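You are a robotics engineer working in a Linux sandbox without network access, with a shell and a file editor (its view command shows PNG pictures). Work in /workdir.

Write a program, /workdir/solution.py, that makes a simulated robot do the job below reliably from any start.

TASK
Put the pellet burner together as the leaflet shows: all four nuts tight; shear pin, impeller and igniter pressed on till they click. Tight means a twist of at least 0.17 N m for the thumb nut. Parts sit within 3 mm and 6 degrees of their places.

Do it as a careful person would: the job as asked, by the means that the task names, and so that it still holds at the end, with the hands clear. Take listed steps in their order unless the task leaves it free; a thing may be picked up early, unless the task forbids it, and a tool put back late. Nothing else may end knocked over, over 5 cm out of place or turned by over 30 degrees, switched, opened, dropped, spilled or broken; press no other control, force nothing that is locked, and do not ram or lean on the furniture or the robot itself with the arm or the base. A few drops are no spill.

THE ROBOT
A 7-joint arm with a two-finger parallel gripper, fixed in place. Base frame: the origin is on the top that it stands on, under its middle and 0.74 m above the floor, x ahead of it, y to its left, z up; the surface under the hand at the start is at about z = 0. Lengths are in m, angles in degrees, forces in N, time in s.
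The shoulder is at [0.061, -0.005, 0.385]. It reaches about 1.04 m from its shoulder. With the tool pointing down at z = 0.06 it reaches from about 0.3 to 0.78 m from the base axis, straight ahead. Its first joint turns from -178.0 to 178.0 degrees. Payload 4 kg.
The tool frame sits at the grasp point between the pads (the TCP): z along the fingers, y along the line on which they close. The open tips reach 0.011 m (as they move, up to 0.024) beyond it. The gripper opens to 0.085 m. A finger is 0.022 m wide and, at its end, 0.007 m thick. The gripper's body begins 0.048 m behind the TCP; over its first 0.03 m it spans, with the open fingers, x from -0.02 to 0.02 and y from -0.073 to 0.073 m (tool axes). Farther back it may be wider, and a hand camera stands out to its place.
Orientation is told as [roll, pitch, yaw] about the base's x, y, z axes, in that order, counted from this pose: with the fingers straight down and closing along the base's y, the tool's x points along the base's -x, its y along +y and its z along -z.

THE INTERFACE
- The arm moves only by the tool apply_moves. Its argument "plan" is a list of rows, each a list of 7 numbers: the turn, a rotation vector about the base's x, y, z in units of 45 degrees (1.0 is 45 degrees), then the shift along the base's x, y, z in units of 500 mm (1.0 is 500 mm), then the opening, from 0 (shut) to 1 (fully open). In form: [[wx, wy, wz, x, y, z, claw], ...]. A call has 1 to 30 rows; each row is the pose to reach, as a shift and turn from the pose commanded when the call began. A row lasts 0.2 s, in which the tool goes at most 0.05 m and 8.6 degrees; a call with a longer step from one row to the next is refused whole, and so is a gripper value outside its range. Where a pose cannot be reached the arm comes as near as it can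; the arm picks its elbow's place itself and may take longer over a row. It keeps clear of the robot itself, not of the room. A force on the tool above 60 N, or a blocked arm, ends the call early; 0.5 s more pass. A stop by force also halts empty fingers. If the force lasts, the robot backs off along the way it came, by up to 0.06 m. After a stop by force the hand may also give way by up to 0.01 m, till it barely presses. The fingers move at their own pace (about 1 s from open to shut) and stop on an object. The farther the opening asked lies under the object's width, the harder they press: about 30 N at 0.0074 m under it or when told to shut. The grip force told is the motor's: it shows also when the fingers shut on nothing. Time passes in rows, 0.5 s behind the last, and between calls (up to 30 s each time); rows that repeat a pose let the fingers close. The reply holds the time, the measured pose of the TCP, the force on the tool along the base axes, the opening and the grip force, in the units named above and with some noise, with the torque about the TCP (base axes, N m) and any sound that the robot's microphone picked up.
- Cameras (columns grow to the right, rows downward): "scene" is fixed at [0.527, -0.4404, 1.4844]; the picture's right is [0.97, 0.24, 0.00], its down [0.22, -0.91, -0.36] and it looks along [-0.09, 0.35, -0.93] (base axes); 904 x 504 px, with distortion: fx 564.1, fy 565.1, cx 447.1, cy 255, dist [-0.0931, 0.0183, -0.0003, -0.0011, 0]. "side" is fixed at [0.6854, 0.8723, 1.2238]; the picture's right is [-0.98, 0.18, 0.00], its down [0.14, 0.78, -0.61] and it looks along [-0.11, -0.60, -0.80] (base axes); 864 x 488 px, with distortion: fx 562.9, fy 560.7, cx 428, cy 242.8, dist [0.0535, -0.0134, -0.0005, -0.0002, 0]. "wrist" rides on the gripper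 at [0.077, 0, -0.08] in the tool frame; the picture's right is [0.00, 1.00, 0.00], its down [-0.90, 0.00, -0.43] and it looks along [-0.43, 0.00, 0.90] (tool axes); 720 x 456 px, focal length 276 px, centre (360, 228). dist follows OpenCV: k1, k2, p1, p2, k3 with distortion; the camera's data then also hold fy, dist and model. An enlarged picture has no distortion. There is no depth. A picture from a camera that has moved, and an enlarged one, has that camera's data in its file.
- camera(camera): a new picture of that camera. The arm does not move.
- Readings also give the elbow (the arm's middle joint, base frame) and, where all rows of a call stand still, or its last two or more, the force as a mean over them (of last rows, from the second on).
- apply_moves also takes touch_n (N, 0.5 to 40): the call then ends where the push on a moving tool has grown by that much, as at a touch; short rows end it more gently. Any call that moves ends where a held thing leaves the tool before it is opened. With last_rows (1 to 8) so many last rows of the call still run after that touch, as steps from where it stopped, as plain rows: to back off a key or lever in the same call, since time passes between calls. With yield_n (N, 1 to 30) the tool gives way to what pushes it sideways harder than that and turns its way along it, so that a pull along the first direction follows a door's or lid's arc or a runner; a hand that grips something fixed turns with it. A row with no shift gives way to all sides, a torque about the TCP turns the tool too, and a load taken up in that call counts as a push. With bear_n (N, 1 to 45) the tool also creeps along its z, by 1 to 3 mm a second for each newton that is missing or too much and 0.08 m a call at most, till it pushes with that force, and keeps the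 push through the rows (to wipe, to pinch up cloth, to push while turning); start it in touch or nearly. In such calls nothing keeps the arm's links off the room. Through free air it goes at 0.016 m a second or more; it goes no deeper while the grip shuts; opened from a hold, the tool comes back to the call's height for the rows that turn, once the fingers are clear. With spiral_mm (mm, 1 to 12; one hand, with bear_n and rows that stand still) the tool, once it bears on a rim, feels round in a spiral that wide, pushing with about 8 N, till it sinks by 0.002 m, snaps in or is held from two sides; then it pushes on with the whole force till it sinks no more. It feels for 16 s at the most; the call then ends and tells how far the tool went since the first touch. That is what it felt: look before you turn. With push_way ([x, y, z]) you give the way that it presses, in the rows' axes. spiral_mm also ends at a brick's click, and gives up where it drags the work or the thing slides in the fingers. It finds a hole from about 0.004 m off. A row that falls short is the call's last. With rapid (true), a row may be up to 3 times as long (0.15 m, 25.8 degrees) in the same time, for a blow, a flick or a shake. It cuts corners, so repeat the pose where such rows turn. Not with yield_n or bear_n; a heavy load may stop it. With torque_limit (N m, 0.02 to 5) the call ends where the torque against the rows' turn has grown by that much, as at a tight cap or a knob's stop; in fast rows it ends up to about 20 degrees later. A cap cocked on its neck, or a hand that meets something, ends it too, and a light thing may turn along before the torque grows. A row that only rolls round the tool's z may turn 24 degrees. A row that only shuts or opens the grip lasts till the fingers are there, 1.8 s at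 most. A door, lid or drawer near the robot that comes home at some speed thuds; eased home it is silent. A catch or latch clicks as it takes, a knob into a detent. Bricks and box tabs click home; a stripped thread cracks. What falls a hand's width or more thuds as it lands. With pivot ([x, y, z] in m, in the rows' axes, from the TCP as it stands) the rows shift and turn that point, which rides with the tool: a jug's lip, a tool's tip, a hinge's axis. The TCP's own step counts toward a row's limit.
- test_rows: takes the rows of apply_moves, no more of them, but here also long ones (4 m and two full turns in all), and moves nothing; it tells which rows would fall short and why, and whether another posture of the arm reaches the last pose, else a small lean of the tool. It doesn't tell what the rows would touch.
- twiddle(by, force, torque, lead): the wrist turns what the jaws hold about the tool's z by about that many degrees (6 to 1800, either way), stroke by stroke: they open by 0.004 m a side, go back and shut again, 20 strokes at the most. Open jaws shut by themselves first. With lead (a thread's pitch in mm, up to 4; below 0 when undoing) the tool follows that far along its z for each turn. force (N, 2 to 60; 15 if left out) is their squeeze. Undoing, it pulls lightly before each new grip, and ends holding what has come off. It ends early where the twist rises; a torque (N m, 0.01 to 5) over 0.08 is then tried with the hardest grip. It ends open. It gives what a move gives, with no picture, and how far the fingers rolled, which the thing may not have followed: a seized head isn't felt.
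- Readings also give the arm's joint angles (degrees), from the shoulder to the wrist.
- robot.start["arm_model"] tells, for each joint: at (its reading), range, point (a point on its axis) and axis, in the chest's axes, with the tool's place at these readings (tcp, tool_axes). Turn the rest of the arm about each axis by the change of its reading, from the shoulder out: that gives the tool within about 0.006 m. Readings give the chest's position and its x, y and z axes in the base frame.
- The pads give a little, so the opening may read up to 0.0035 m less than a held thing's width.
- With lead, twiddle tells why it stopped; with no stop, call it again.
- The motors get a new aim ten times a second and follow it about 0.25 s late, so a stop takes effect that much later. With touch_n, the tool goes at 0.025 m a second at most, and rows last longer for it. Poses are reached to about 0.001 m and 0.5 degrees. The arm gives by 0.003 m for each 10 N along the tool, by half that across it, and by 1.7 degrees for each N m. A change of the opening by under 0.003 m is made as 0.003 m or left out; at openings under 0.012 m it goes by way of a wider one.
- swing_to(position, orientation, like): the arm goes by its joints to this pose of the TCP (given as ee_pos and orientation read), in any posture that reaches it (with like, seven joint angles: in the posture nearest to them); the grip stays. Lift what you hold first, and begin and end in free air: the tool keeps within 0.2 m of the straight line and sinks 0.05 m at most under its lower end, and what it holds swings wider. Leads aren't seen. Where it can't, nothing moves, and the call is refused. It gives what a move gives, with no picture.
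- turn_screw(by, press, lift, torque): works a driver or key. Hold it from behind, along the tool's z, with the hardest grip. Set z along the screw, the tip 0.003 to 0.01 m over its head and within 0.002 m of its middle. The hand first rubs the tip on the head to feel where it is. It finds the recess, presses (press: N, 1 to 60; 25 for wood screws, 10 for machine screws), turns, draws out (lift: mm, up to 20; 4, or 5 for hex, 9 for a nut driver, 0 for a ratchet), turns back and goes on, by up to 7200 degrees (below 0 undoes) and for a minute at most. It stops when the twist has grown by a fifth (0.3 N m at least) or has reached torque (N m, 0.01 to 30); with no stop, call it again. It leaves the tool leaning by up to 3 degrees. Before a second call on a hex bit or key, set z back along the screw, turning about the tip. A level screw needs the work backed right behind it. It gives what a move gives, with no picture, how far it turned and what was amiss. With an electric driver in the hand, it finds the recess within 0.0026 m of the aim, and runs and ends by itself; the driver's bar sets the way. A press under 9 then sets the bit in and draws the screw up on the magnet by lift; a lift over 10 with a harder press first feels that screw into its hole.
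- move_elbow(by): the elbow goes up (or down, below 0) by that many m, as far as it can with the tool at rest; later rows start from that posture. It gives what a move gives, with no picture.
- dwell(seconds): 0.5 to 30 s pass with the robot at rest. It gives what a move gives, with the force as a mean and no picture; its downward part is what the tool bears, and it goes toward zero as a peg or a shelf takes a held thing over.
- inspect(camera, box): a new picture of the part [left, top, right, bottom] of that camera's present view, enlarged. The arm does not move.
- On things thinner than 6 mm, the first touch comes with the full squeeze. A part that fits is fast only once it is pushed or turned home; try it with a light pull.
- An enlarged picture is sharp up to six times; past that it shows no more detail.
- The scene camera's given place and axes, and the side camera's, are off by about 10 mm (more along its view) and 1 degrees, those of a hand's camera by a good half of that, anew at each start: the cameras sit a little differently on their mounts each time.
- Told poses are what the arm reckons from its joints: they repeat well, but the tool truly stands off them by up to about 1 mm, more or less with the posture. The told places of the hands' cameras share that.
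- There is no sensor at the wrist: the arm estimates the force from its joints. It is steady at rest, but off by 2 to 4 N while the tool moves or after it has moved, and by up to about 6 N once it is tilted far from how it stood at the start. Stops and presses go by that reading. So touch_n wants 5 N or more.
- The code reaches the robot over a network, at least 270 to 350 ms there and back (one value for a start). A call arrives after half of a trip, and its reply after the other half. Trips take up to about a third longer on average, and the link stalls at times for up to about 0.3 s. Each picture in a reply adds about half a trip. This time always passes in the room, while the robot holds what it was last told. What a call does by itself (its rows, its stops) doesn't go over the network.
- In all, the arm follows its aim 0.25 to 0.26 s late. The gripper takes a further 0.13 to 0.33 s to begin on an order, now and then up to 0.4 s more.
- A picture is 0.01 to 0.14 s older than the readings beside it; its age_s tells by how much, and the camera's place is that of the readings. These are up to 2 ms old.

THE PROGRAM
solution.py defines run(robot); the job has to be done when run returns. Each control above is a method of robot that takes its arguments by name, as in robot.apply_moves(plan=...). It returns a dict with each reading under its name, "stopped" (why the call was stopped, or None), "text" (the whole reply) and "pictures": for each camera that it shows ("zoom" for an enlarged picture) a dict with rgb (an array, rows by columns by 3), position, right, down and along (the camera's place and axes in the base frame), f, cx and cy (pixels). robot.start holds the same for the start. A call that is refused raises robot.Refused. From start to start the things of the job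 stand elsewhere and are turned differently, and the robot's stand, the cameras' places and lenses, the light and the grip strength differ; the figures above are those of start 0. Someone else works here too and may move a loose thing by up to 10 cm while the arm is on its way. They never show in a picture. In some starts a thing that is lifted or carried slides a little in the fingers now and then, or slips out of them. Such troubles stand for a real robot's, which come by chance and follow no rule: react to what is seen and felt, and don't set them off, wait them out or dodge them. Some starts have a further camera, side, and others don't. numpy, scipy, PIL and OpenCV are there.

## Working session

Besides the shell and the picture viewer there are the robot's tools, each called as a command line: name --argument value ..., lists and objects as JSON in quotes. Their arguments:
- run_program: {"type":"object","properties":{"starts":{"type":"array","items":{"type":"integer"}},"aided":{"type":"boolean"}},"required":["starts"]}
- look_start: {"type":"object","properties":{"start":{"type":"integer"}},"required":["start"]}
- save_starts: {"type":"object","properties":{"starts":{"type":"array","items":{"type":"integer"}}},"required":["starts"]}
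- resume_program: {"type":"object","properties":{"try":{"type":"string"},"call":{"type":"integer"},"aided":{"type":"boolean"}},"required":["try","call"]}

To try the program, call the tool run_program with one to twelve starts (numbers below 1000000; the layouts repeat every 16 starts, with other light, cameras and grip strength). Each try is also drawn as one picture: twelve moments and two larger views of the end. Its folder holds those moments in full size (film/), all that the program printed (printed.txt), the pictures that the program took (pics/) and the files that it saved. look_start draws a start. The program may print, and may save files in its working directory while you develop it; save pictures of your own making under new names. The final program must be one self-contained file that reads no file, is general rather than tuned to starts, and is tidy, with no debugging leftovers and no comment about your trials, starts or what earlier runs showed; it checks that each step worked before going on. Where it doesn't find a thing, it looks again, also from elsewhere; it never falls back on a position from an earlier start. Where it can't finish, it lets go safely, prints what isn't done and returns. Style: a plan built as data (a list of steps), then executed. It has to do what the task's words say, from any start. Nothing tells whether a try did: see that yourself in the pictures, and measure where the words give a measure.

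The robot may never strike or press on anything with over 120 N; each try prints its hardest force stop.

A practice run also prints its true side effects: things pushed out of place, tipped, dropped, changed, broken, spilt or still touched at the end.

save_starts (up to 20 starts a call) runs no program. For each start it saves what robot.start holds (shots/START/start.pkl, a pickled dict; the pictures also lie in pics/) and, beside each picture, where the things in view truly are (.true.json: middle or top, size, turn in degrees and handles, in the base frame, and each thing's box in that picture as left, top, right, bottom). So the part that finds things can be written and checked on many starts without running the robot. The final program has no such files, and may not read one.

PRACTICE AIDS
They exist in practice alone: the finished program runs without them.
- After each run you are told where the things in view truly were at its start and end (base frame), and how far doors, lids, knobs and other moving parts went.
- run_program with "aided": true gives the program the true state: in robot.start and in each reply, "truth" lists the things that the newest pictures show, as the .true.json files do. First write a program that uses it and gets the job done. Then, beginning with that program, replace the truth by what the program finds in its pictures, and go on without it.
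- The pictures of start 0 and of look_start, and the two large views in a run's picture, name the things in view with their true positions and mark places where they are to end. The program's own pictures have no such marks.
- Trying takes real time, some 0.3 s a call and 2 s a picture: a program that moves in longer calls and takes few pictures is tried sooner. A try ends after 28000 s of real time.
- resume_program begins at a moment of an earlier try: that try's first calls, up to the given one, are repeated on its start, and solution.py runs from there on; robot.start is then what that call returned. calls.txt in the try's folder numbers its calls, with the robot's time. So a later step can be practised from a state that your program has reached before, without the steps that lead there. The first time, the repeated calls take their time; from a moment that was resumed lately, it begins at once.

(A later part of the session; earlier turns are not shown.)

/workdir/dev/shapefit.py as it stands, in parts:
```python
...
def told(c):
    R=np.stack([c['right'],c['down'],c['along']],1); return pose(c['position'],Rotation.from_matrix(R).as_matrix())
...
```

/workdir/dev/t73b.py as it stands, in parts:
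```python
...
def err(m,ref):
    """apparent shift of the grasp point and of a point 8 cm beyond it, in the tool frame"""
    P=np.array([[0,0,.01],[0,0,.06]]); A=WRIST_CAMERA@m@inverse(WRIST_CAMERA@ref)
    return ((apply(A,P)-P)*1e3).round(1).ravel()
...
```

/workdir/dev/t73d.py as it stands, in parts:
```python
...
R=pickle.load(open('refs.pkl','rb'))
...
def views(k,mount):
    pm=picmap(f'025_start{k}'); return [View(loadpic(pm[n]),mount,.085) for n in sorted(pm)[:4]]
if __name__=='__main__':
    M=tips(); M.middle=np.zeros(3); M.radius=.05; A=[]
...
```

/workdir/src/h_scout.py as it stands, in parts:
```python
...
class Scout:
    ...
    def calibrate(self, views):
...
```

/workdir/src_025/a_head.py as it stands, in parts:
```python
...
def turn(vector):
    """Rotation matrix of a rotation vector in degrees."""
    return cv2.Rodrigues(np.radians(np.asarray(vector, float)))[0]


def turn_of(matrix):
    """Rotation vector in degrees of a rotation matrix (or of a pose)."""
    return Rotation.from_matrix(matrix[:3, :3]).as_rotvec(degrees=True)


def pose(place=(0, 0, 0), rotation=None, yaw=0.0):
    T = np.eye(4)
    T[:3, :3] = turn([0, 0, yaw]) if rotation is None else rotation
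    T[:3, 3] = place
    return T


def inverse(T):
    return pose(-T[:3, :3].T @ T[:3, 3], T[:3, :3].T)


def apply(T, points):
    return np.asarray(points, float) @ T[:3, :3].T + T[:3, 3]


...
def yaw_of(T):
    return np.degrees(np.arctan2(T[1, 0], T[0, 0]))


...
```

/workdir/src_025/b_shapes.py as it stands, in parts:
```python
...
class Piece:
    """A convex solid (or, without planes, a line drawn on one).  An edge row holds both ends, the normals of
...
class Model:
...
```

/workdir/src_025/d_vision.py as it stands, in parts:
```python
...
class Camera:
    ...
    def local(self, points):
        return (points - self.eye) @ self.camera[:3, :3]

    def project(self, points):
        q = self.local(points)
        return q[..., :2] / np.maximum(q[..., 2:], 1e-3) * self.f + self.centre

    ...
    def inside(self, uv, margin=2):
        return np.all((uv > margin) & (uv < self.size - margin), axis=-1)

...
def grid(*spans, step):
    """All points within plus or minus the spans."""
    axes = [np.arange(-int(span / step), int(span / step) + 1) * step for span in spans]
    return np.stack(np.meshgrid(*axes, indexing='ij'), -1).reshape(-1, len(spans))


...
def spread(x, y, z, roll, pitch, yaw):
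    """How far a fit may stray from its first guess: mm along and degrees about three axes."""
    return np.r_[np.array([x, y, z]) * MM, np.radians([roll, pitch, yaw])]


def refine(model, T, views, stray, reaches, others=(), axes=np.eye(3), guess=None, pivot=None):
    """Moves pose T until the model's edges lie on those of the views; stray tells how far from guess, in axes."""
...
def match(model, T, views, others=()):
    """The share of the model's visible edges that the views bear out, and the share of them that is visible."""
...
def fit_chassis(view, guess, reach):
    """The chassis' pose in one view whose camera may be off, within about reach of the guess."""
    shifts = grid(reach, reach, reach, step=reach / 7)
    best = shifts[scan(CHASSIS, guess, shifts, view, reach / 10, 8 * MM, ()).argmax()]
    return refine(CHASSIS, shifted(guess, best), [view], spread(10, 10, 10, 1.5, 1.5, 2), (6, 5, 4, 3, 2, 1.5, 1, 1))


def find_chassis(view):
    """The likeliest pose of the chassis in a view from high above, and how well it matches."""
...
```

```bash
cd /workdir/dev; cat > t73e.py <<'E'
from t73d import *
def tipmodel():
    P=[]
    for s in (-1,1):
        p=np.array([(10,s*49.3,9.6),(10,s*42.8,9.6),(-10.5,s*42.7,10.7),(-10.5,s*42.7,-15)])*MM; back=np.tile(-UP,(3,1))
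        P.append(Piece(np.hstack([p[:-1],p[1:],back,back,np.zeros((3,1))])))
    M=Model(P+[box(-45,45,-45,45,-140,-130,show='')]); M.middle=np.zeros(3); M.radius=.05
    return M
M=tipmodel()
def cal2(views,fits,grasp,w):
    marks = grid(0.16, 0.08, 0, step=0.04)
    shown = [view.inside(view.project(apply(T, marks))) for view, T in zip(views, fits)]
    seen = [view.local(apply(T, marks[keep])) for view, T, keep in zip(views, fits, shown)]
    def unpack(x): return pose([x[0], x[1], DECK * MM], yaw=x[2]), pose(x[3:6], turn(x[6:9]))
    def misses(x):
        chassis, mount = unpack(x)
        rows = [x[3:6] / 0.02, x[6:9] / 2]
        for view, keep, q in zip(views, shown, seen):
            p = apply(inverse(view.told @ mount) @ chassis, marks[keep])
            rows.append(((p[:, :2] / p[:, 2:] - q[:, :2] / q[:, 2:]) / 0.004).ravel())
        rows.append(np.repeat(apply(WRIST_CAMERA@mount,grasp)/0.001,w))
        return np.concatenate(rows)
    return unpack(least_squares(misses, np.r_[fits[0][:2, 3], yaw_of(fits[0]), np.zeros(6)], x_scale='jac',loss='soft_l1', f_scale=0.5).x)
def one(k):
    run=f'025_start{k}'; V=views(k,np.eye(4)); ch,sc=find_chassis(V[0]); g=pose([*ch[:2,3],DECK*MM],yaw=yaw_of(ch))
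    fits=[fit_chassis(v,g,0.028) for v in V]; ch,m=calibrate(V,fits); ref=R[k][1]
    W=views(k,m); G=[]; S=[]
    for v in W:
        T=refine(M,v.tool,[v],spread(3,3,3,.01,.01,.01),(2.5,2,1.5,1,.8,.8),None,v.tool[:3,:3],pivot=np.zeros(3)); G.append(v.local(T[:3,3]))
    G=np.array(G); grasp=np.median(G,0)
    out=f'{k} spread {(np.ptp(G,axis=0)*1e3).round(1)} now {err(m,ref)} rot {turn_of(m@inverse(ref)).round(2)}'
    res=[np.r_[err(m,ref),turn_of(m@inverse(ref))]]
    for w in (1,4,16,64):
        c2,m2=cal2(V,fits,grasp,w); out+=f'\n     w{w} {err(m2,ref)} rot {turn_of(m2@inverse(ref)).round(2)} ch {((c2-ch)[:2,3]*1e3).round(2)}'
        res.append(np.r_[err(m2,ref),turn_of(m2@inverse(ref))])
    return out,res
if __name__=='__main__':
    from multiprocessing import Pool
    A=[]
    for o,r in Pool(2).imap(one,list(R)): print(o,flush=True); A.append(r)
    A=np.array(A); print(np.sqrt((A**2).mean(0)).round(2)); print(A.mean(0).round(2))
E
time python t73e.py
```

```text
70 spread [0.1 0.4 0.4] now [-0.2 -0.5  0.  -0.2 -0.4  0. ] rot [-0.06 -0.05  0.21]
     w1 [-0.2 -0.4  0.  -0.2 -0.4  0. ] rot [-0.06 -0.06  0.2 ] ch [0. 0.]
     w4 [-0.1 -0.4  0.  -0.2 -0.4  0. ] rot [-0.06 -0.07  0.19] ch [0.01 0.01]
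     w16 [-0.1 -0.3  0.  -0.2 -0.3  0. ] rot [-0.06 -0.09  0.17] ch [0.02 0.02]
     w64 [-0.  -0.1  0.  -0.1 -0.2  0. ] rot [-0.08 -0.12  0.16] ch [0.03 0.04]
71 spread [0.2 0.5 0.5] now [ 0.   0.5 -0.1 -0.1  0.5 -0.1] rot [-0.12 -0.06  0.12]
     w1 [ 0.   0.5 -0.1 -0.1  0.4 -0.1] rot [-0.12 -0.06  0.12] ch [-0.  0.]
     w4 [-0.   0.4 -0.1 -0.1  0.4 -0.1] rot [-0.11 -0.06  0.13] ch [-0.  0.]
     w16 [-0.1  0.4 -0.  -0.1  0.4 -0. ] rot [-0.1  -0.06  0.13] ch [-0.01 -0.  ]
     w64 [-0.1  0.4  0.  -0.2  0.4  0. ] rot [-0.09 -0.06  0.13] ch [-0.01 -0.  ]
72 spread [0.1 0.2 0.1] now [-0.1 -0.1 -0.2 -0.  -0.1 -0.2] rot [ 0.11 -0.03  0.03]
     w1 [-0.1 -0.  -0.1 -0.  -0.1 -0.1] rot [ 0.1  -0.03  0.02] ch [ 0. -0.]
     w4 [-0.  -0.  -0.1  0.  -0.  -0.1] rot [ 0.08 -0.04  0.01] ch [ 0.01 -0.  ]
     w16 [ 0.1  0.  -0.   0.1 -0.  -0. ] rot [ 0.05 -0.04 -0.01] ch [0.02 0.  ]
     w64 [ 0.2  0.   0.   0.2 -0.   0. ] rot [ 0.01 -0.04 -0.02] ch [0.04 0.01]
73 spread [0.3 0.3 1.2] now [-0.9 -1.6  0.  -0.9 -1.3  0. ] rot [0.02 0.32 0.17]
     w1 [-0.8 -1.4  0.  -0.8 -1.2  0. ] rot [0.   0.3  0.12] ch [ 0.01 -0.01]
     w4 [-0.6 -1.   0.1 -0.7 -0.8  0.1] rot [-0.05  0.23 -0.05] ch [ 0.05 -0.06]
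     w16 [-0.3  0.1  0.1 -0.5  0.   0.1] rot [-0.15  0.06 -0.46] ch [ 0.15 -0.18]
     w64 [-0.3  0.6  0.2 -0.4  0.3  0.2] rot [-0.17 -0.01 -0.61] ch [ 0.18 -0.22]
74 spread [0.1 0.4 0.2] now [-0.3 -0.2 -0.3 -0.3 -0.2 -0.3] rot [ 0.07 -0.06  0.11]
     w1 [-0.3 -0.2 -0.3 -0.2 -0.2 -0.3] rot [ 0.05 -0.06  0.09] ch [-0.    0.01]
     w4 [-0.1 -0.1 -0.2 -0.1 -0.2 -0.2] rot [-0.   -0.04  0.04] ch [-0.01  0.03]
     w16 [ 0.1 -0.1 -0.  -0.  -0.1 -0. ] rot [-0.07 -0.02 -0.02] ch [-0.02  0.06]
     w64 [ 0.1  0.   0.3  0.  -0.   0.3] rot [-0.11 -0.01 -0.07] ch [-0.04  0.07]
75 spread [0.1 0.6 0.7] now [0.7 0.8 0.2 0.6 0.7 0.2] rot [-0.11 -0.17  0.06]
     w1 [0.5 0.7 0.1 0.5 0.6 0.1] rot [-0.07 -0.21  0.25] ch [-0.03  0.  ]
     w4 [0.3 0.4 0.  0.3 0.4 0. ] rot [ 0.01 -0.3   0.62] ch [-0.1 -0. ]
     w16 [-0.   0.2 -0.2  0.1  0.3 -0.2] rot [ 0.11 -0.4   1.  ] ch [-0.19 -0.02]
     w64 [-0.2  0.2 -0.5 -0.   0.2 -0.5] rot [ 0.16 -0.45  1.16] ch [-0.24 -0.04]
76 spread [0.1 0.1 0.2] now [ 0.1 -0.2  0.   0.2 -0.1  0. ] rot [ 0.07 -0.05  0.33]
     w1 [ 0.1 -0.1  0.   0.2 -0.1  0. ] rot [ 0.07 -0.05  0.31] ch [ 0. -0.]
     w4 [ 0.1 -0.1  0.   0.2 -0.   0. ] rot [ 0.06 -0.06  0.29] ch [ 0.   -0.01]
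     w16 [ 0.2 -0.   0.1  0.2  0.   0.1] rot [ 0.04 -0.06  0.26] ch [ 0.01 -0.01]
     w64 [0.2 0.  0.1 0.3 0.1 0.1] rot [ 0.03 -0.07  0.24] ch [ 0.01 -0.02]
77 spread [0.2 0.2 0.4] now [-0.1 -0.5 -0.3 -0.2 -0.4 -0.3] rot [-0.15 -0.09  0.46]
     w1 [-0.  -0.4 -0.3 -0.2 -0.3 -0.3] rot [-0.17 -0.1   0.39] ch [ 0.01 -0.  ]
     w4 [ 0.  -0.1 -0.2 -0.2 -0.1 -0.2] rot [-0.18 -0.12  0.25] ch [ 0.04 -0.01]
     w16 [-0.   0.2  0.1 -0.2  0.1  0.1] rot [-0.2  -0.13  0.08] ch [ 0.08 -0.03]
     w64 [-0.1  0.3  0.4 -0.3  0.2  0.4] rot [-0.2  -0.13 -0.  ] ch [ 0.11 -0.03]
78 spread [0.1 0.2 0.1] now [ 0.5  0.2 -0.   0.5  0.1 -0. ] rot [-0.   -0.07 -0.01]
     w1 [ 0.5  0.2 -0.   0.5  0.1 -0. ] rot [ 0.   -0.07  0.  ] ch [-0.  0.]
     w4 [ 0.4  0.1 -0.   0.4  0.1 -0. ] rot [ 0.01 -0.07  0.03] ch [-0.01  0.  ]
     w16 [0.3 0.1 0.  0.3 0.  0. ] rot [ 0.04 -0.07  0.07] ch [-0.02  0.  ]
     w64 [0.2 0.  0.1 0.2 0.  0.1] rot [ 0.07 -0.07  0.09] ch [-0.03  0.  ]
79 spread [0.  0.  0.1] now [-0.  -0.1 -0.2 -0.  -0.  -0.2] rot [-0.   -0.06  0.16]
     w1 [-0.  -0.  -0.2 -0.  -0.  -0.2] rot [-0.01 -0.06  0.14] ch [ 0. -0.]
     w4 [ 0.   0.  -0.2  0.   0.  -0.2] rot [-0.02 -0.07  0.11] ch [ 0.01 -0.  ]
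     w16 [ 0.1  0.1 -0.1  0.1  0.1 -0.1] rot [-0.04 -0.07  0.07] ch [ 0.01 -0.01]
     w64 [0.1 0.1 0.  0.1 0.1 0. ] rot [-0.06 -0.07  0.05] ch [ 0.02 -0.01]
80 spread [0.4 0.5 0.6] now [-0.7 -0.5 -0.1 -0.5 -0.3 -0.1] rot [ 0.19 -0.06  0.44]
     w1 [-0.6 -0.4 -0.1 -0.5 -0.3 -0.1] rot [ 0.17 -0.06  0.4 ] ch [ 0.01 -0.  ]
     w4 [-0.5 -0.2 -0.  -0.4 -0.2 -0. ] rot [ 0.14 -0.07  0.3 ] ch [ 0.04 -0.01]
     w16 [-0.3 -0.1  0.  -0.2 -0.   0. ] rot [ 0.06 -0.05  0.15] ch [ 0.08 -0.01]
     w64 [-0.1 -0.   0.1 -0.1 -0.   0.1] rot [ 0.01 -0.04  0.07] ch [ 0.1  -0.02]
81 spread [0.3 0.5 0.3] now [0.4 0.  0.3 0.2 0.  0.3] rot [-0.21 -0.01  0.04]
     w1 [0.4 0.1 0.2 0.2 0.1 0.2] rot [-0.21 -0.01  0.02] ch [-0.   -0.01]
     w4 [0.3 0.1 0.2 0.1 0.1 0.2] rot [-0.19 -0.02  0.  ] ch [-0.01 -0.02]
     w16 [ 0.1  0.2  0.2 -0.   0.2  0.2] rot [-0.14 -0.03 -0.02] ch [-0.02 -0.04]
     w64 [-0.1  0.2  0.2 -0.2  0.2  0.2] rot [-0.1  -0.04 -0.03] ch [-0.03 -0.04]
[[0.44 0.6  0.18 0.4  0.49 0.18 0.11 0.12 0.23]
 [0.39 0.52 0.16 0.37 0.45 0.16 0.11 0.12 0.22]
 [0.29 0.36 0.13 0.3  0.32 0.13 0.1  0.12 0.24]
 [0.18 0.19 0.1  0.21 0.18 0.1  0.1  0.13 0.34]
 [0.16 0.24 0.23 0.21 0.19 0.23 0.11 0.15 0.39]]
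[[-0.05 -0.18 -0.06 -0.06 -0.12 -0.06 -0.02 -0.03  0.18]
 [-0.04 -0.12 -0.07 -0.05 -0.12 -0.07 -0.02 -0.04  0.17]
 [-0.02 -0.08 -0.04 -0.06 -0.06 -0.04 -0.03 -0.05  0.16]
 [ 0.01  0.07  0.02 -0.03  0.06  0.02 -0.04 -0.08  0.12]
 [-0.01  0.14  0.08 -0.04  0.11  0.08 -0.04 -0.09  0.1 ]]
real	0m17.107s
user	0m33.299s
sys	0m0.323s
```

```bash
cd /workdir/dev; cat > t73f.py <<'E'
from t73e import *
TIPS=np.array([[0,-.043,.01],[0,.043,.01]])
def cal3(views,fits,tips,w):
    marks = grid(0.16, 0.08, 0, step=0.04)
    shown = [view.inside(view.project(apply(T, marks))) for view, T in zip(views, fits)]
    seen = [view.local(apply(T, marks[keep])) for view, T, keep in zip(views, fits, shown)]
    def unpack(x): return pose([x[0], x[1], DECK * MM], yaw=x[2]), pose(x[3:6], turn(x[6:9]))
    def misses(x):
        chassis, mount = unpack(x)
        rows = [x[3:6] / 0.02, x[6:9] / 2]
        for view, keep, q in zip(views, shown, seen):
            p = apply(inverse(view.told @ mount) @ chassis, marks[keep])
            rows.append(((p[:, :2] / p[:, 2:] - q[:, :2] / q[:, 2:]) / 0.004).ravel())
        rows.append(np.repeat((apply(WRIST_CAMERA@mount,tips)-TIPS)/0.001,w))
        return np.concatenate(rows)
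    return unpack(least_squares(misses, np.r_[fits[0][:2, 3], yaw_of(fits[0]), np.zeros(6)], x_scale='jac',loss='soft_l1', f_scale=0.5).x)
def one(k):
    run=f'025_start{k}'; V=views(k,np.eye(4)); ch,sc=find_chassis(V[0]); g=pose([*ch[:2,3],DECK*MM],yaw=yaw_of(ch))
    fits=[fit_chassis(v,g,0.028) for v in V]; ch,m=calibrate(V,fits); ref=R[k][1]
    W=views(k,m); G=[]; S=[]
    for v in W:
        T=refine(M,v.tool,[v],spread(3,3,3,2,.01,2),(2.5,2,1.5,1,.8,.8),None,v.tool[:3,:3],pivot=np.zeros(3)); G.append(v.local(apply(T,TIPS)))
    G=np.array(G); tips=np.median(G,0)
    out=f'{k} tips under ref {((apply(WRIST_CAMERA@ref,tips)-TIPS)*1e3).round(1).ravel()} now {err(m,ref)} rot {turn_of(m@inverse(ref)).round(2)}'
    if k in (73,75):
        for v,T in zip(V,fits):
            X=v.told@ref@inverse(v.told)@T; out+=f'\n        fit under ref {((X-ch)[:3,3]*1e3).round(1)} {turn_of(X@inverse(ch)).round(2)} {np.round(match(CHASSIS,T,[v]),2)}'
    res=[np.r_[err(m,ref),turn_of(m@inverse(ref))]]
    for w in (2,4,8,16,32):
        c2,m2=cal3(V,fits,tips,w)
        if k in (73,75): out+=f'\n     w{w} {err(m2,ref)} rot {turn_of(m2@inverse(ref)).round(2)} ch {((c2-ch)[:2,3]*1e3).round(2)}'
        res.append(np.r_[err(m2,ref),turn_of(m2@inverse(ref))])
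    return out,res
if __name__=='__main__':
    from multiprocessing import Pool
    A=[]
    for o,r in Pool(2).imap(one,list(R)): print(o,flush=True); A.append(r)
    A=np.array(A); print(np.sqrt((A**2).mean(0)).round(2)); print(A.mean(0).round(2))
E
time python t73f.py
```

```text
70 tips under ref [-0.   0.1 -0.1 -0.1  0.1  0. ] now [-0.2 -0.5  0.  -0.2 -0.4  0. ] rot [-0.06 -0.05  0.21]
71 tips under ref [ 0.2 -0.3 -0.2 -0.  -0.3  0.1] now [ 0.   0.5 -0.1 -0.1  0.5 -0.1] rot [-0.12 -0.06  0.12]
72 tips under ref [-0.3  0.  -0.2 -0.4  0.  -0.1] now [-0.1 -0.1 -0.2 -0.  -0.1 -0.2] rot [ 0.11 -0.03  0.03]
73 tips under ref [ 0.8 -0.3  0.1 -0.4 -0.3  0.3] now [-0.9 -1.6  0.  -0.9 -1.3  0. ] rot [0.02 0.32 0.17]
        fit under ref [2.  1.1 2.8] [0.22 1.79 0.06] [0.67 0.92]
        fit under ref [-0.6 -0.9 -0.3] [0.07 0.34 0.07] [0.73 0.9 ]
        fit under ref [ 0.6 -0.8  0.2] [ 0.3   0.52 -0.01] [0.61 0.93]
        fit under ref [ 1.5  0.5 -0.5] [0.39 2.59 0.03] [0.61 0.86]
     w2 [-0.7 -1.  -0.  -0.7 -0.9 -0. ] rot [-0.03  0.24 -0.05] ch [ 0.05 -0.06]
     w4 [-0.5 -0.6 -0.  -0.6 -0.5 -0. ] rot [-0.08  0.17 -0.22] ch [ 0.09 -0.12]
     w8 [-0.4 -0.1 -0.1 -0.5 -0.2 -0.1] rot [-0.12  0.1  -0.41] ch [ 0.13 -0.17]
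     w16 [-0.3  0.1 -0.1 -0.4 -0.  -0.1] rot [-0.15  0.08 -0.51] ch [ 0.16 -0.21]
     w32 [-0.2  0.2 -0.1 -0.4  0.1 -0.1] rot [-0.16  0.08 -0.58] ch [ 0.17 -0.23]
74 tips under ref [-0.1 -0.1 -0.5 -0.2 -0.1 -0.6] now [-0.3 -0.2 -0.3 -0.3 -0.2 -0.3] rot [ 0.07 -0.06  0.11]
75 tips under ref [ 0.4  0.   0.5 -0.   0.   0.9] now [0.7 0.8 0.2 0.6 0.7 0.2] rot [-0.11 -0.17  0.06]
        fit under ref [ 0.2 -0.3  2.3] [-0.18  0.98  0.04] [0.7 1. ]
        fit under ref [ 0.2 -0.3 -0.3] [-0.07 -0.39  0.13] [0.77 0.97]
        fit under ref [-0.8  1.1 -0.1] [-0.42 -0.03  0.24] [0.68 0.88]
        fit under ref [ 0.1 -0.2  0.5] [-0.39  0.2   0.11] [0.64 0.91]
     w2 [0.4 0.5 0.  0.4 0.4 0. ] rot [-0.03 -0.23  0.41] ch [-0.06 -0.01]
     w4 [ 0.3  0.4 -0.1  0.3  0.4 -0.1] rot [-0.01 -0.22  0.46] ch [-0.08 -0.02]
     w8 [ 0.3  0.2 -0.2  0.3  0.3 -0.2] rot [ 0.01 -0.18  0.44] ch [-0.09 -0.05]
     w16 [ 0.2  0.2 -0.4  0.2  0.2 -0.4] rot [ 0.03 -0.09  0.3 ] ch [-0.08 -0.1 ]
     w32 [ 0.   0.1 -0.5  0.1  0.1 -0.5] rot [0.07 0.02 0.08] ch [-0.05 -0.15]
76 tips under ref [-0.6 -0.1  0.   0.  -0.1 -0.2] now [ 0.1 -0.2  0.   0.2 -0.1  0. ] rot [ 0.07 -0.05  0.33]
77 tips under ref [ 0.2 -0.2  0.   0.2 -0.2 -0. ] now [-0.1 -0.5 -0.3 -0.2 -0.4 -0.3] rot [-0.15 -0.09  0.46]
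78 tips under ref [-0.1 -0.1 -0.1 -0.1 -0.1 -0.3] now [ 0.5  0.2 -0.   0.5  0.1 -0. ] rot [-0.   -0.07 -0.01]
79 tips under ref [-0.3 -0.1 -0.1 -0.  -0.1 -0.2] now [-0.  -0.1 -0.2 -0.  -0.  -0.2] rot [-0.   -0.06  0.16]
80 tips under ref [ 0.   0.2  0.1 -0.1  0.2  0.3] now [-0.7 -0.5 -0.1 -0.5 -0.3 -0.1] rot [ 0.19 -0.06  0.44]
81 tips under ref [ 0.4 -0.1 -0.1  0.  -0.1  0.1] now [0.4 0.  0.3 0.2 0.  0.3] rot [-0.21 -0.01  0.04]
[[0.44 0.6  0.18 0.4  0.49 0.18 0.11 0.12 0.23]
 [0.32 0.38 0.13 0.31 0.34 0.14 0.1  0.11 0.21]
 [0.25 0.27 0.1  0.27 0.25 0.1  0.09 0.1  0.21]
 [0.21 0.18 0.09 0.24 0.19 0.09 0.09 0.08 0.21]
 [0.18 0.15 0.15 0.21 0.16 0.15 0.09 0.07 0.2 ]
 [0.15 0.15 0.19 0.22 0.13 0.19 0.09 0.06 0.2 ]]
[[-0.05 -0.18 -0.06 -0.06 -0.12 -0.06 -0.02 -0.03  0.18]
 [-0.02 -0.08 -0.06 -0.05 -0.07 -0.07 -0.03 -0.05  0.15]
 [ 0.02 -0.01 -0.06 -0.03 -0.02 -0.06 -0.03 -0.05  0.12]
 [ 0.02  0.02 -0.04 -0.01  0.03 -0.04 -0.04 -0.05  0.09]
 [ 0.03  0.04 -0.02  0.01  0.05 -0.02 -0.04 -0.04  0.05]
 [ 0.03  0.06 -0.03 -0.02  0.04 -0.03 -0.05 -0.03  0.01]]
real	0m16.476s
user	0m32.055s
sys	0m0.356s
```

```bash
cd /workdir; sed -n 150,182p src/c_parts.py; cat dev/ed.sh; cat dev/build.sh; cat src/j_plan.py
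```

```text
IN_STAND = {'igniter': at_mm(-20, 0, 8), 'pin': at_mm(20, 0, 38)}
CHASSIS, LEAFLET, BASE, ROOM = chassis_model(), leaflet_model(), base_model(), room_model()
MAST, MUG_HANDLE = Model([cylinder(58, 120, 1100, -55, 168, n=12)]), Model([cylinder(72, 15, 85, n=12)])


def hand_boxes(opening):
    """Boxes (x0, x1, y0, y1, z0, z1; mm in the tool frame) round the hand and wrist at this opening (m)."""
    half, tip = opening / MM / 2, tip_reach(opening) / MM
    knuckle = 57 + 0.39 * half
    finger = [(-11, 11, half, half + 7.5, tip - 20, tip), (-11, 11, half, half + 13, tip - 38, tip - 20),
              (-14, 14, half + 3, half + 24, tip - 48, tip - 38), (-20, 20, half + 2, half + 31, tip - 62, tip - 48),
              (-20, 20, 0, knuckle, -95, min(tip - 62, -48))]
    mirrored = [(x0, x1, -y1, -y0, z0, z1) for x0, x1, y0, y1, z0, z1 in finger]
    body = [(-40, 40, -42, 42, -142, -68), (-47, 47, -47, 47, -355, -142), (30, 108, -24, 24, -122, -68),
            (-64, -30, -28, 28, -135, -68), (30, 88, -52, 52, -180, -135)]
    return np.array(finger + mirrored + body)


def tip_reach(opening):
    """How far the finger tips stand beyond the tool point at this opening."""
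    return (np.sqrt(57.15 ** 2 - (opening / MM / 2 - 4.9) ** 2) - 32.4) * MM


@functools.cache
def finger_model(opening):
    return Model([box(*b, show='') for b in hand_boxes(opening)[[0, 1, 2, 3, 5, 6, 7, 8]]])


#!/bin/bash
# runs an edit script from stdin
cd /workdir/dev; (echo "from sub import *"; cat) | python -
#!/bin/bash
# usage: build.sh [extra dev file ...]   concatenates src/[a-y]_*.py (+ extras) into solution.py
cd /workdir
python - "$@" <<'PY'
import glob,sys
files=sorted(glob.glob('src/[a-y]_*.py'))+sys.argv[1:]
open('solution.py','w').write('\n\n\n'.join(open(f).read().strip('\n') for f in files)+'\n')
PY
python -m py_compile solution.py && wc -l solution.py
# ---------------------------------------------------------------- the plan

@dataclass
class Step:
    part: str
    seat: np.ndarray        # on the host, or else on the chassis
    entry: float            # mm over the seat at which the part first meets something
    host: str = None
    guide: str = None       # a part whose hole it passes on its way to the seat
    covers: tuple = ()      # the parts that it keeps in their places
    fasten: str = None      # the method of Fitter that makes it fast
    tight: float = 0.0      # mm over the seat at which it may stand until then
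    drops: tuple = (0,)     # mm over the seat at which it may be let go
    push: float = TOUCH     # N with which it is lowered into the seat


PLAN = [
    Step('fan', at_mm(*FAN_AT, 0), 46),
    Step('pot', at_mm(*POT_AT, -45), 45),
    Step('guard', at_mm(*FAN_AT, 25), 21, covers=('fan',)),
    *(Step('nut', at_mm(*at, 33), 13, covers=('guard',), fasten='screw_down', tight=6.5) for at in FAN_STUDS),
    *(Step('nut', at_mm(*at, 3), 14.2, covers=('pot',), fasten='screw_down', tight=6.5) for at in POT_STUDS),
    Step('bearing', at_mm(-63.7, AXIS, 0), 7),
    Step('motor', at_mm(-145.6, AXIS, 0), 16.1),
    Step('auger', at_mm(43.1, 0, 18.4), 17, 'motor', covers=('bearing', 'motor'), drops=(0, 4, 6, 8, 10, 12, 14)),
    Step('pin', at_mm(43.1, 0, 6.5), 17.8, 'motor', 'auger', covers=('auger',), fasten='press_home', tight=10,
         drops=(0, 6, 10), push=9),
    Step('impeller', at_mm(0, 6, 62.5), 12.1, 'motor', fasten='press_home', tight=3),
    Step('cover', at_mm(12, AXIS, 0), 32),
    Step('igniter', at_mm(*IGNITER_AT, -48), 48, fasten='press_home', tight=8),
    Step('spreader', at_mm(0, 0, 50.8), 8.5, 'pot'),
    Step('funnel', at_mm(-34.2, 0, 39), 8, 'cover', covers=('cover',)),
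]
ATTEMPTS = 14


def left_to_do(fitters):
    return [fitter for fitter in fitters if not fitter.fitted]


def review(fitters):
    """Reopens the steps whose parts nothing keeps in place, as these may have been knocked since."""
    done = [fitter for fitter in fitters if fitter.fitted]
    covered = {part for fitter in done for part in fitter.step.covers}
    for fitter in done:
        if not fitter.step.fasten and fitter.step.part not in covered:
            fitter.reopen()


def strays(fitters):
    """The parts of later steps that lie on the chassis but not in their places, each with its fitter."""
    first, *later = left_to_do(fitters)
    for thing in first.bench.loose():
        own = [fitter for fitter in later if fitter.step.part == thing.kind.name != first.step.part]
        on_chassis = first.bench.over_chassis(thing.middle[None])[0]
        if own and on_chassis and not any(fitter.in_place(thing, fitter.step.tight) for fitter in own):
            yield own[0], thing


def carry_out(hand, fitters):
    while left_to_do(fitters):
        fitter, stray = next(strays(fitters), (left_to_do(fitters)[0], None))
        try:
            if hand.load and not hand.holds():
                fitter.free_hand()
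                review(fitters)
            elif stray:
                fitter.put_by(stray)
            else:
                fitter.fit()
                hand.bench.failures.clear()
        except Trouble as trouble:
            print(f'{fitter.step.part}: {trouble}')
            hand.bench.failures.append(hand.goal)
            fitter.troubles += 1
            if fitter.troubles >= ATTEMPTS:
                raise Trouble(f'the {fitter.step.part} could not be fitted')


def withdraw(hand, fitter):
    """Lays down what is held and takes the hand up and clear."""
    with contextlib.suppress(Trouble):
        if hand.load and hand.holds():
            fitter.free_hand()
    with contextlib.suppress(Trouble):
        if hand.load and hand.holds():
            fitter.sink(hand.load.corners[:, 2].min() / MM + 3)
    with contextlib.suppress(Trouble):
        if hand.load:
            fitter.let_go(min(hand.load_width + 0.01, FULL_OPENING))
        hand.go([raised(hand.aim, hand.aim[2, 3] + 0.06), hand.kinematics.within_reach(raised(hand.aim, 0.3))])


def run(robot):
    hand = Hand(robot)
    scout = Scout(hand)
    fitters = [Fitter(scout, step) for step in PLAN]
    try:
        scout.set_up()
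        scout.survey()
        carry_out(hand, fitters)
        review(fitters)
        carry_out(hand, fitters)
        print('The burner is put together.')
    except Trouble as trouble:
        print(f'Stopped, as {trouble}. Not fitted: {", ".join(fitter.step.part for fitter in left_to_do(fitters))}.')
    withdraw(hand, (left_to_do(fitters) or fitters)[0])
```

```bash
cd /workdir; cat src/i_fitter.py
```

```text
# ---------------------------------------------------------------- taking and fitting parts

TOUCH = 6.0                # N
PRESSES = (22, 31, 40)     # N, tried in turn on a part that has to click
CLICKS = ('click', 'snap')
HOVER = 8.0                # mm between a carried part and its seat's entry while it is lined up
PITCH = 0.85               # mm by which a nut sinks in a turn of the hand
CORNER_RISE = 1.2 * MM     # by which the corners of a tight nut push the pads apart
CORNER_LEVER = 0.0096      # N m of twist that this takes, for each N of squeeze
NUT_SQUEEZE = 30.0         # N
TIGHT = 0.17               # N m
NUDGES = (0, 0.8, 0.8, 0.8, 0, 1.2, 1.2, 1.7)      # mm aside, each time another way, for tries at a seat


@dataclass
class Release:
    """How a part is let go: its turn in the seat, how many mm above it, and the opening."""
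    turn: np.ndarray
    drop: float
    opening: float


class Fitter:
    """Carries out one step of the plan.  After a Trouble, fit goes on from wherever the part then is."""

    def __init__(self, scout, step):
        self.scout, self.hand, self.step, self.fitted = scout, scout.hand, step, None
        self.parkings = self.entries = self.fastenings = self.troubles = 0
        self.nudges = (by * MM * heading(137.5 * k) for k, by in enumerate(itertools.cycle(NUDGES)))

    @property
    def bench(self):
        return self.hand.bench

    def fit(self):
        step = self.step
        waiting = [thing for thing in self.bench.named(step.part) if self.in_place(thing, step.tight)]
        if waiting and not self.hand.load and self.fastenings < 2:
            thing = waiting[0]
        else:
            self.take()
            thing, self.fastenings = self.put_in(), 0
        if not self.clicked():
            self.check(thing, step.tight)
            if step.fasten:
                self.fastenings += 1
                getattr(self, step.fasten)(thing)
        thing.pose = shifted(self.seated_like(thing), (thing.pose - self.seat())[:3, 3] * [1, 1, 0])
        self.fitted, thing.seated = thing, inverse(self.bench.chassis) @ thing.pose

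    def reopen(self):
        """Has the step gone through again: its part is looked at, and fitted anew if it has left its place."""
        self.fitted.seated, self.fitted = None, None

    # ---- the seat

    def seat(self):
        hosts = self.bench.named(self.step.host, fitted=True) or self.bench.named(self.step.host)
        host = hosts[0].pose if hosts else self.bench.chassis
        return pose(host[:3, 3], yaw=yaw_of(host)) @ self.step.seat

    def mouth(self):
        """The seat, moved sideways under the hole of the step's guide."""
        guides, seat = self.bench.named(self.step.guide, fitted=True), self.seat()
        return shifted(seat, (guides[0].pose - seat)[:3, 3] * [1, 1, 0]) if guides else seat

    def seated_like(self, thing):
        """The pose in the seat that is headed as the thing is now."""
        seat = min((self.seat() @ alike for alike in thing.kind.alike), key=lambda T: angle_between(T, thing.pose))
        return turned(seat, turn_of(thing.pose @ inverse(seat)) * UP, seat[:3, 3])

    def height_of(self, thing):
        """How many mm the thing stands over its seat."""
        return (thing.pose - self.seat())[2, 3] / MM

    def in_place(self, thing, too_high):
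        miss = (thing.pose - self.seat())[:3, 3] / MM
        miss[2] -= np.clip(miss[2], 0, too_high)
        seats = [self.seated_like(thing)] if thing.kind.period <= 60 else [self.seat() @ alike for alike in thing.kind.alike]
        return np.linalg.norm(miss) < 2.6 and min(angle_between(T, thing.pose) for T in seats) < (8 if too_high else 5)

    def sight_seat(self, views):
        """Measures the chassis and the parts that the seat is on from here."""
        bench = self.bench
        others = [thing.body for thing in bench.things]
        stray = spread(2, 2, 1, 0.02, 0.02, 0.3)
        bench.place_chassis(refine(CHASSIS, bench.chassis, views, stray, (3, 2, 1.2, 0.8, 0.8), others))
        for host in bench.named(self.step.host, fitted=True) + bench.named(self.step.guide, fitted=True):
            host.pose = refine(*host.body, views, spread(0.7, 0.7, 0.2, 0.1, 0.1, 1), (2, 1.2, 0.8, 0.6), bench.bodies([host]))

    def check(self, thing, too_high):
        """Makes sure, by looking from here and if need be from elsewhere, that a part which has been let go is in place."""
        hand, model, lifts = self.hand, thing.kind.model, np.arange(-2, 12, 0.7)[:, None] * MM * UP
        expected = self.seated_like(thing)
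        for attempt in range(3):
            thing.pose = expected
            if attempt:
                hand.go_to_look(hand.viewpoint(thing.middle, 0.22, thing.corners, attempt))
                self.sight_seat([hand.look()])
            view, guess, others = hand.look(thing.corners, 0.012), self.seated_like(thing), self.bench.bodies([thing])
            scores = scan(model, guess, lifts, view, MM, model.radius / 25, others) - 8 * abs(lifts[:, 2] - 0.6 * too_high * MM)
            thing.pose = refine(model, shifted(guess, lifts[scores.argmax()]), [view], spread(0.7, 0.7, 1.5, 1, 1, 2),
                                (2.5, 1.8, 1.2, 0.8, 0.8), others)
            thing.score = match(model, thing.pose, [view], others)[0] / thing.kind.usual
            if thing.score > LIKELY and self.in_place(thing, too_high):
                return
        self.scout.follow_up(thing)
        raise Trouble(f'the {thing.kind.name} does not sit in its place')

    # ---- choosing a hold

    def hidden(self, thing, tool):
        """Whether other parts would stand between the camera and the way into the seat."""
        entry = self.step.entry * MM * UP
        eye = apply(shifted(tool, entry + HOVER * MM * UP), WRIST_CAMERA[:3, 3])
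        mouth = self.seat()[None, :3, 3] + entry + 3 * MM * UP
        return any(model.hides(apply(inverse(T), eye), apply(inverse(T), mouth))[0] for model, T in self.bench.bodies([thing]))

    def release_for(self, thing, hold, known):
        """The cost of fitting a thing that is held so, and how to let go of it; known keeps what was worked out."""
        seat, drops, best = self.seat(), self.step.drops, (np.inf, None)
        for drop, alike in itertools.product(drops, thing.kind.alike):
            tool, fall = shifted(seat, drop * MM * UP) @ alike @ hold.tool, 2 * drop / max(4, *drops)
            if fall < best[0] and -tool[2, 2] > STEEPEST:
                key = (tuple(np.round(tool[:3] * [300, 300, 300, 3000]).ravel()), hold.width)
                if key not in known:
                    cost, opening = set_cost(self.bench, thing, tool, hold.width)
                    known[key] = cost + 1.5 * (np.isfinite(cost) and self.hidden(thing, tool)), opening
                cost, opening = known[key]
                if cost + fall < best[0]:
                    best = (cost + fall, Release(alike, drop, opening))
        return best

    def release(self):
        """How to let go of the load in its seat; None if it cannot be fitted as it is held."""
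        return self.release_for(self.hand.load, self.hand.hold(), {})[1]

    def choose(self, things):
        """One of these things, a hold on it and the opening to come with.  If no hold lets it be fitted well,
        the hold is one with which it can be laid down better.  None if there is no hold at all."""
        known = {}

        def to_seat(option):
            later = self.release_for(*option, known)[0]
            cost, opening = pick_cost(self.bench, *option) if np.isfinite(later) else (np.inf, None)
            return cost + later, opening

        def to_table(option):
            later = best_rest(option[0].kind, option[1])[0]
            cost, opening = pick_cost(self.bench, *option) if np.isfinite(later) else (np.inf, None)
            return cost + later, opening

        best = None
        for rolled in (False, True):
            if best is None or best[0] > 6:
                options = [(hold.cost, (thing, hold)) for thing in things for hold in possible_holds(thing, rolled)]
                best = cheapest(options, to_seat, best)
                best = cheapest([(cost + 7 + 5 * self.parkings, option) for cost, option in options], to_table, best)
        return best and (*best[1], best[2])

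    def next_holds(self, thing):
        """Some of the best holds with which the thing, lying as it does, could be fitted, or else laid down better."""
        known, holds = {}, sorted(possible_holds(thing, False), key=lambda hold: hold.cost)
        holds = [hold for hold in holds if pads_only(thing, hold)]
        fitting = (hold for hold in holds if self.release_for(thing, hold, known)[0] < 7)
        righting = (hold for hold in holds if best_rest(thing.kind, hold)[0] < tilt_of(thing.pose) / 5 - 2)
        spacing = 6 if thing.kind.period <= 60 and thing.stands else 1
        return list(itertools.islice(fitting, 0, 12 * spacing, spacing)) or list(itertools.islice(righting, 12))

    # ---- taking

    def take(self):
        """Ends with the part in the hand, held so that it can be fitted."""
        hand, name = self.hand, self.step.part
        held = hand.load and hand.load.kind.name == name and hand.holds()
        if held and self.entries < 2 and self.release() and hand.lift_off():
            return
        for _ in range(5):
            self.free_hand()
            if not self.bench.named(name):
                self.scout.survey()
            if not self.bench.named(name):
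                self.troubles += 4      # a search of the whole table stands for several attempts
                raise Trouble(f'the {name} is not found')
            self.pick(self.bench.named(name))
            if hand.load and self.release():
                return
        raise Trouble(f'the {name} cannot be held so that it fits')

    def pick(self, things):
        """Takes one of these things; if none can be held, looks at one anew and pushes it to a freer place."""
        choice = self.choose(things)
        if choice:
            self.fetch(*choice)
        elif not self.scout.visit(things[:1], self.troubles):
            self.scout.find_again(things[0])
        elif self.choose(things) is None:
            self.push_clear(things[0])

    def put_by(self, thing):
        """Takes a part that has fallen on the chassis off it."""
        if not self.hand.load:
            self.pick([thing])
        if not self.hand.load:
            raise Trouble(f'the {thing.kind.name} lies in the way')
        self.free_hand()

    def reach_in(self, hover, tool):
        hand = self.hand
        self.scout.handled.add(self.step.part)
        hand.go([hover, between(hover, tool, 0.25)])
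        if not hand.follow([tool], step=0.005, touch_n=TOUCH):
            hand.go([hover])
            self.scout.look_round(tool[:3, 3])
            raise Trouble('the fingers met something on their way')

    def fetch(self, thing, hold, opening):
        hand, name, before = self.hand, thing.kind.name, thing.pose
        hand.travel(hover_over(thing, thing.pose @ hold.coming))
        hand.grip(opening)
        if self.scout.refit(thing, hand.look(thing.corners, 0.03), 12 * MM) < LIKELY:
            self.scout.find_again(thing)
            raise Trouble(f'the {name} was not where it had been')
        cost, opening = pick_cost(self.bench, thing, hold, 0.2 * MM)
        if np.isinf(cost) or angle_between(before, thing.pose) > 20:
            raise Trouble(f'the {name} needs another hold')
        if abs(opening - hand.opening) > MM:
            hand.grip(opening)
        tool = thing.pose @ hold.coming
        hover = hover_over(thing, tool)
        self.reach_in(hover, tool)
        miss = (inverse(hand.tool) @ tool)[:3, 3] * [1, 0, 1]
        hand.load_width, hand.told, self.entries = hold.width, '', 0
        hand.grip(0.0)
        if not hand.holds():
            hand.grip(opening)
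            hand.go([hover])
            raise Trouble(f'the fingers did not close on the {name}')
        hand.load, hand.in_hand = thing, pose(miss) @ inverse(hold.tool)
        self.scout.in_stand.discard(name)
        if not hand.lift_off():
            raise Trouble(f'the {name} did not come up')
        self.gauge(hand.look(thing.corners, 0.015))

    def push_clear(self, thing):
        """Pushes a thing that cannot be held where it lies to a freer place."""
        hand = self.hand
        tool, shift = best_push(self.bench, thing, self.next_holds(thing))
        hand.travel(backed(tool, 0.08))
        hand.grip(0.0)
        self.reach_in(backed(tool, 0.08), tool)
        hand.follow([shifted(tool, shift)], step=0.005, touch_n=SNAG)
        thing.pose = shifted(thing.pose, (hand.tool - tool)[:3, 3] * [1, 1, 0] - 0.006 * unit(shift))
        back = shifted(hand.aim, -0.006 * unit(shift))
        hand.go([back, backed(back, 0.08)])
        hand.grip(0.06)
        self.scout.follow_up(thing)

    def gauge(self, view):
        """Measures how the load lies in the fingers, where it may have slid."""
        hand, load = self.hand, self.hand.load
        model, axes, guess = load.kind.model, view.tool[:3, :3], view.tool @ hand.in_hand
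        pads = apply(inverse(guess), view.tool[:3, 3] + 0.015 * axes[:, 2])
        shifts, slid = grid(0.012, 0, 0.012, step=MM) @ axes.T, guess
        for axis, angles in ((1, (5, 10, 16)), (0, (3, 6, 12, 18)), (2, (3, 6))):
            trials = []
            for angle in (0, *angles, *np.negative(angles)):
                T = turned(slid, angle * axes[:, axis], apply(slid, pads))
                scores = scan(model, T, shifts, view, MM, model.radius / 25, ()) - 4 * np.linalg.norm(shifts, axis=1)
                trials.append((scores.max() - abs(angle) / 400, shifted(T, shifts[scores.argmax()])))
            slid = max(trials, key=lambda trial: trial[0])[1]
        others = self.bench.bodies([load])
        fits = [refine(model, T, [view], stray, (2.5, 1.8, 1.2, 0.8, 0.6, 0.6), others, axes, pivot=pads)
                for T, stray in ((guess, spread(1, 0.5, 0.4, 0.7, 1.2, 1)), (slid, spread(4, 1, 4, 2, 6, 2)))]
        scores = [match(model, T, [view], others)[0] / load.kind.usual for T in fits]
        best = int(scores[1] > scores[0] + 0.08)
        if scores[best] < 0.4:
            raise Trouble(f'the {load.kind.name} is not seen in the fingers')
        hand.in_hand, load.pose = inverse(view.tool) @ fits[best], fits[best]

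    # ---- letting go

    def sink(self, by, force=TOUCH):
        """Lowers the load by that many mm, or until it bears."""
        hand = self.hand
        hand.follow([shifted(hand.aim, -by * MM * UP)], step=0.003, touch_n=force)
        if not hand.holds():
            raise Trouble(f'the {hand.load.kind.name} has left the fingers')

    def let_go(self, opening, back=0.02):
        hand, thing = self.hand, self.hand.load
        hand.load = None
        hand.grip(opening)
        hand.go([backed(hand.aim, back)], step=0.015)
        return thing

    def lay_aside(self):
        """Lays the load on a free place of the table, as nearly upright as its hold allows."""
        hand, load, hold = self.hand, self.hand.load, self.hand.hold()
        _, rest, lying = best_rest(load.kind, hold)
        if rest is None:
            rest = lying = shifted(load.pose, -load.middle * [1, 1, 0] - load.corners[:, 2].min() * UP)
        load.pose = pose(load.middle * [1, 1, 0]) @ lying
        place, opening = parking_place(self.bench, load, hold, rest, lying, self.next_holds(load))
        hand.travel(shifted(place, 0.025 * UP) @ hold.tool)
        self.sink(28)
        self.parkings += 1
        self.bench.failures.append(hand.aim)
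        self.let_go(opening, 0.05).pose = place @ inverse(rest) @ lying
        self.scout.follow_up(load)

    def free_hand(self):
        """Gets rid of what the hand still holds, or finds what it has lost."""
        hand = self.hand
        if hand.load and hand.holds() and hand.lift_off():
            self.lay_aside()
        elif hand.load:
            thing = self.let_go(min(hand.load_width + 0.01, FULL_OPENING), 0.04)
            if np.linalg.norm((thing.pose - self.seat())[:2, 3]) < 0.02:
                self.scout.leads.append(Thing(thing.kind, self.seated_like(thing), POSSIBLE))
            self.scout.follow_up(thing)

    # ---- putting in

    def line_up(self):
        """Brings the load over the mouth of its seat, and tells how to let go of it."""
        hand, load = self.hand, self.hand.load
        for _ in range(4):
            release = self.release()
            if release is None:
                raise Trouble(f'the {load.kind.name} cannot be fitted as it is held')
            above = at_mm(0, 0, self.step.entry + HOVER) @ release.turn
            hand.travel(self.mouth() @ above @ inverse(hand.in_hand), touch_n=TOUCH + 3)
            close = hand.look(np.vstack([load.corners, load.corners - HOVER * MM * UP]), 0.008)
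            self.gauge(close)
            self.sight_seat([close, hand.look()])
            wanted = self.mouth() @ above
            if apart(wanted, load.pose) < 2.5 * MM and angle_between(wanted, load.pose) < 2.5:
                return release
        raise Trouble(f'the {load.kind.name} does not come into line')

    def enter(self, release):
        """Lowers the load through the mouth into its seat; False if it is held up on the way."""
        hand, step, load = self.hand, self.step, self.hand.load
        above = at_mm(0, 0, max(step.entry, release.drop) + 2.5) @ release.turn
        tool = shifted(self.mouth() @ above, next(self.nudges)) @ inverse(hand.in_hand)
        hand.go([tool])
        hand.settle(tool)
        if step.guide:
            self.sink(self.height_of(load) - step.entry + 7, step.push)
            if self.height_of(load) > step.entry - 2.5:
                return False
            hand.go([shifted(hand.aim, 0.7 * (self.seat() - self.mouth())[:3, 3])])
        self.sink(self.height_of(load) - (release.drop or -2.5), step.push)
        return self.height_of(load) <= release.drop + step.tight + 2

    def put_in(self):
        """Lowers the load into its seat, pushes it home if it is one that clicks, and lets go of it."""
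        hand, step = self.hand, self.step
        self.entries += 1
        for _ in range(4):
            release = self.line_up()
            if self.enter(release):
                if step.fasten == 'press_home' and not release.drop:
                    self.push_down(shifted(hand.aim, -self.height_of(hand.load) * MM * UP))
                return self.let_go(release.opening)
            hand.go([shifted(hand.aim, (step.entry + HOVER - self.height_of(hand.load)) * MM * UP)], step=0.01)
        raise Trouble(f'the {step.part} does not go in')

    # ---- making fast

    def clicked(self):
        return self.step.fasten == 'press_home' and self.hand.was_told(*CLICKS)

    def push_down(self, home):
        """Pushes, harder each time, until there is a click; with the part home, the tool is at that pose."""
        hand = self.hand
        for force in PRESSES:
            if not self.clicked():
                if hand.follow([shifted(home, -(3 + 0.55 * force) * MM * UP)], step=0.0015, touch_n=force):
                    hand.follow([hand.tool])

    def press_home(self, thing):
        """Presses on the part's top with the shut fingers until it clicks."""
        hand, bench, down = self.hand, self.bench, -self.height_of(thing) * MM * UP
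        poses = fingertip_poses(bench, apply(thing.pose, thing.kind.model.high * UP))
        best = cheapest([(cost + angle_between(T, hand.aim) / 200, T) for cost, T in poses],
                        lambda T: (0 if bench.hand_gap(shifted(T, down), 0, [thing]) > 3 * MM else np.inf, None))
        if best is None:
            raise Trouble(f'there is no room to press the {thing.kind.name}')
        tool = best[1]
        hand.go([backed(hand.aim, 0.015)])
        hand.travel(shifted(tool, 0.008 * UP))
        hand.grip(0.0)
        self.push_down(shifted(tool, down))
        hand.go([shifted(tool, 0.015 * UP)])
        hand.grip(0.035)
        if not self.clicked():
            raise Trouble(f'the {thing.kind.name} does not click')

    def rides_over(self, path):
        """Twists along the path, row by row, until the pads ride over the nut's corners; False if the nut goes along."""
        hand, narrowest = self.hand, self.hand.width
        for T in strides([hand.aim, *path], 0.045, 7.6):
            hand.go([T])
            if hand.width > narrowest + CORNER_RISE:
                return True
            narrowest = min(narrowest, hand.width)
        return False

    def screw_down(self, nut):
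        """Turns the nut down its stud, stroke by stroke, until it has withstood the pads twice."""
        hand, stroke, width = self.hand, best_stroke(self.bench, nut), nut.kind.grips[0].width * MM
        height, sunk, stops, squeeze = self.height_of(nut), 0.0, 0, width - 7.4 * MM
        hand.travel(backed(stroke[0], 0.03))
        hand.grip(width + STROKE_PLAY)
        self.reach_in(backed(stroke[0], 0.03), stroke[0])
        hand.load_width = width
        while stops < 2 and sunk < height + 2.5:
            poses = [shifted(T, -min(sunk, height) * MM * UP) for T in stroke]
            hand.go(poses[round(angle_between(hand.aim, poses[0]) / STROKE_STEP)::-1])
            hand.grip(squeeze)
            if not hand.holds():
                break
            squeeze = max(0.0, squeeze + (hand.reply['grip_force'] - NUT_SQUEEZE) * 0.12 * MM)
            path = [hand.aim @ inverse(poses[0]) @ T for T in poses[1:]]
            if sunk > height - 0.9:
                stops += self.rides_over(path) and hand.reply['grip_force'] * CORNER_LEVER > TIGHT
            else:
                hand.go(path)
            sunk += PITCH * angle_between(hand.tool, poses[0]) / 360
            hand.grip(width + STROKE_PLAY)
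        hand.grip(width + STROKE_PLAY)
        hand.go([backed(hand.aim, 0.025)])
        self.check(nut, 0 if stops == 2 else self.step.tight)
        if stops < 2:
            raise Trouble('the nut does not come tight')
```

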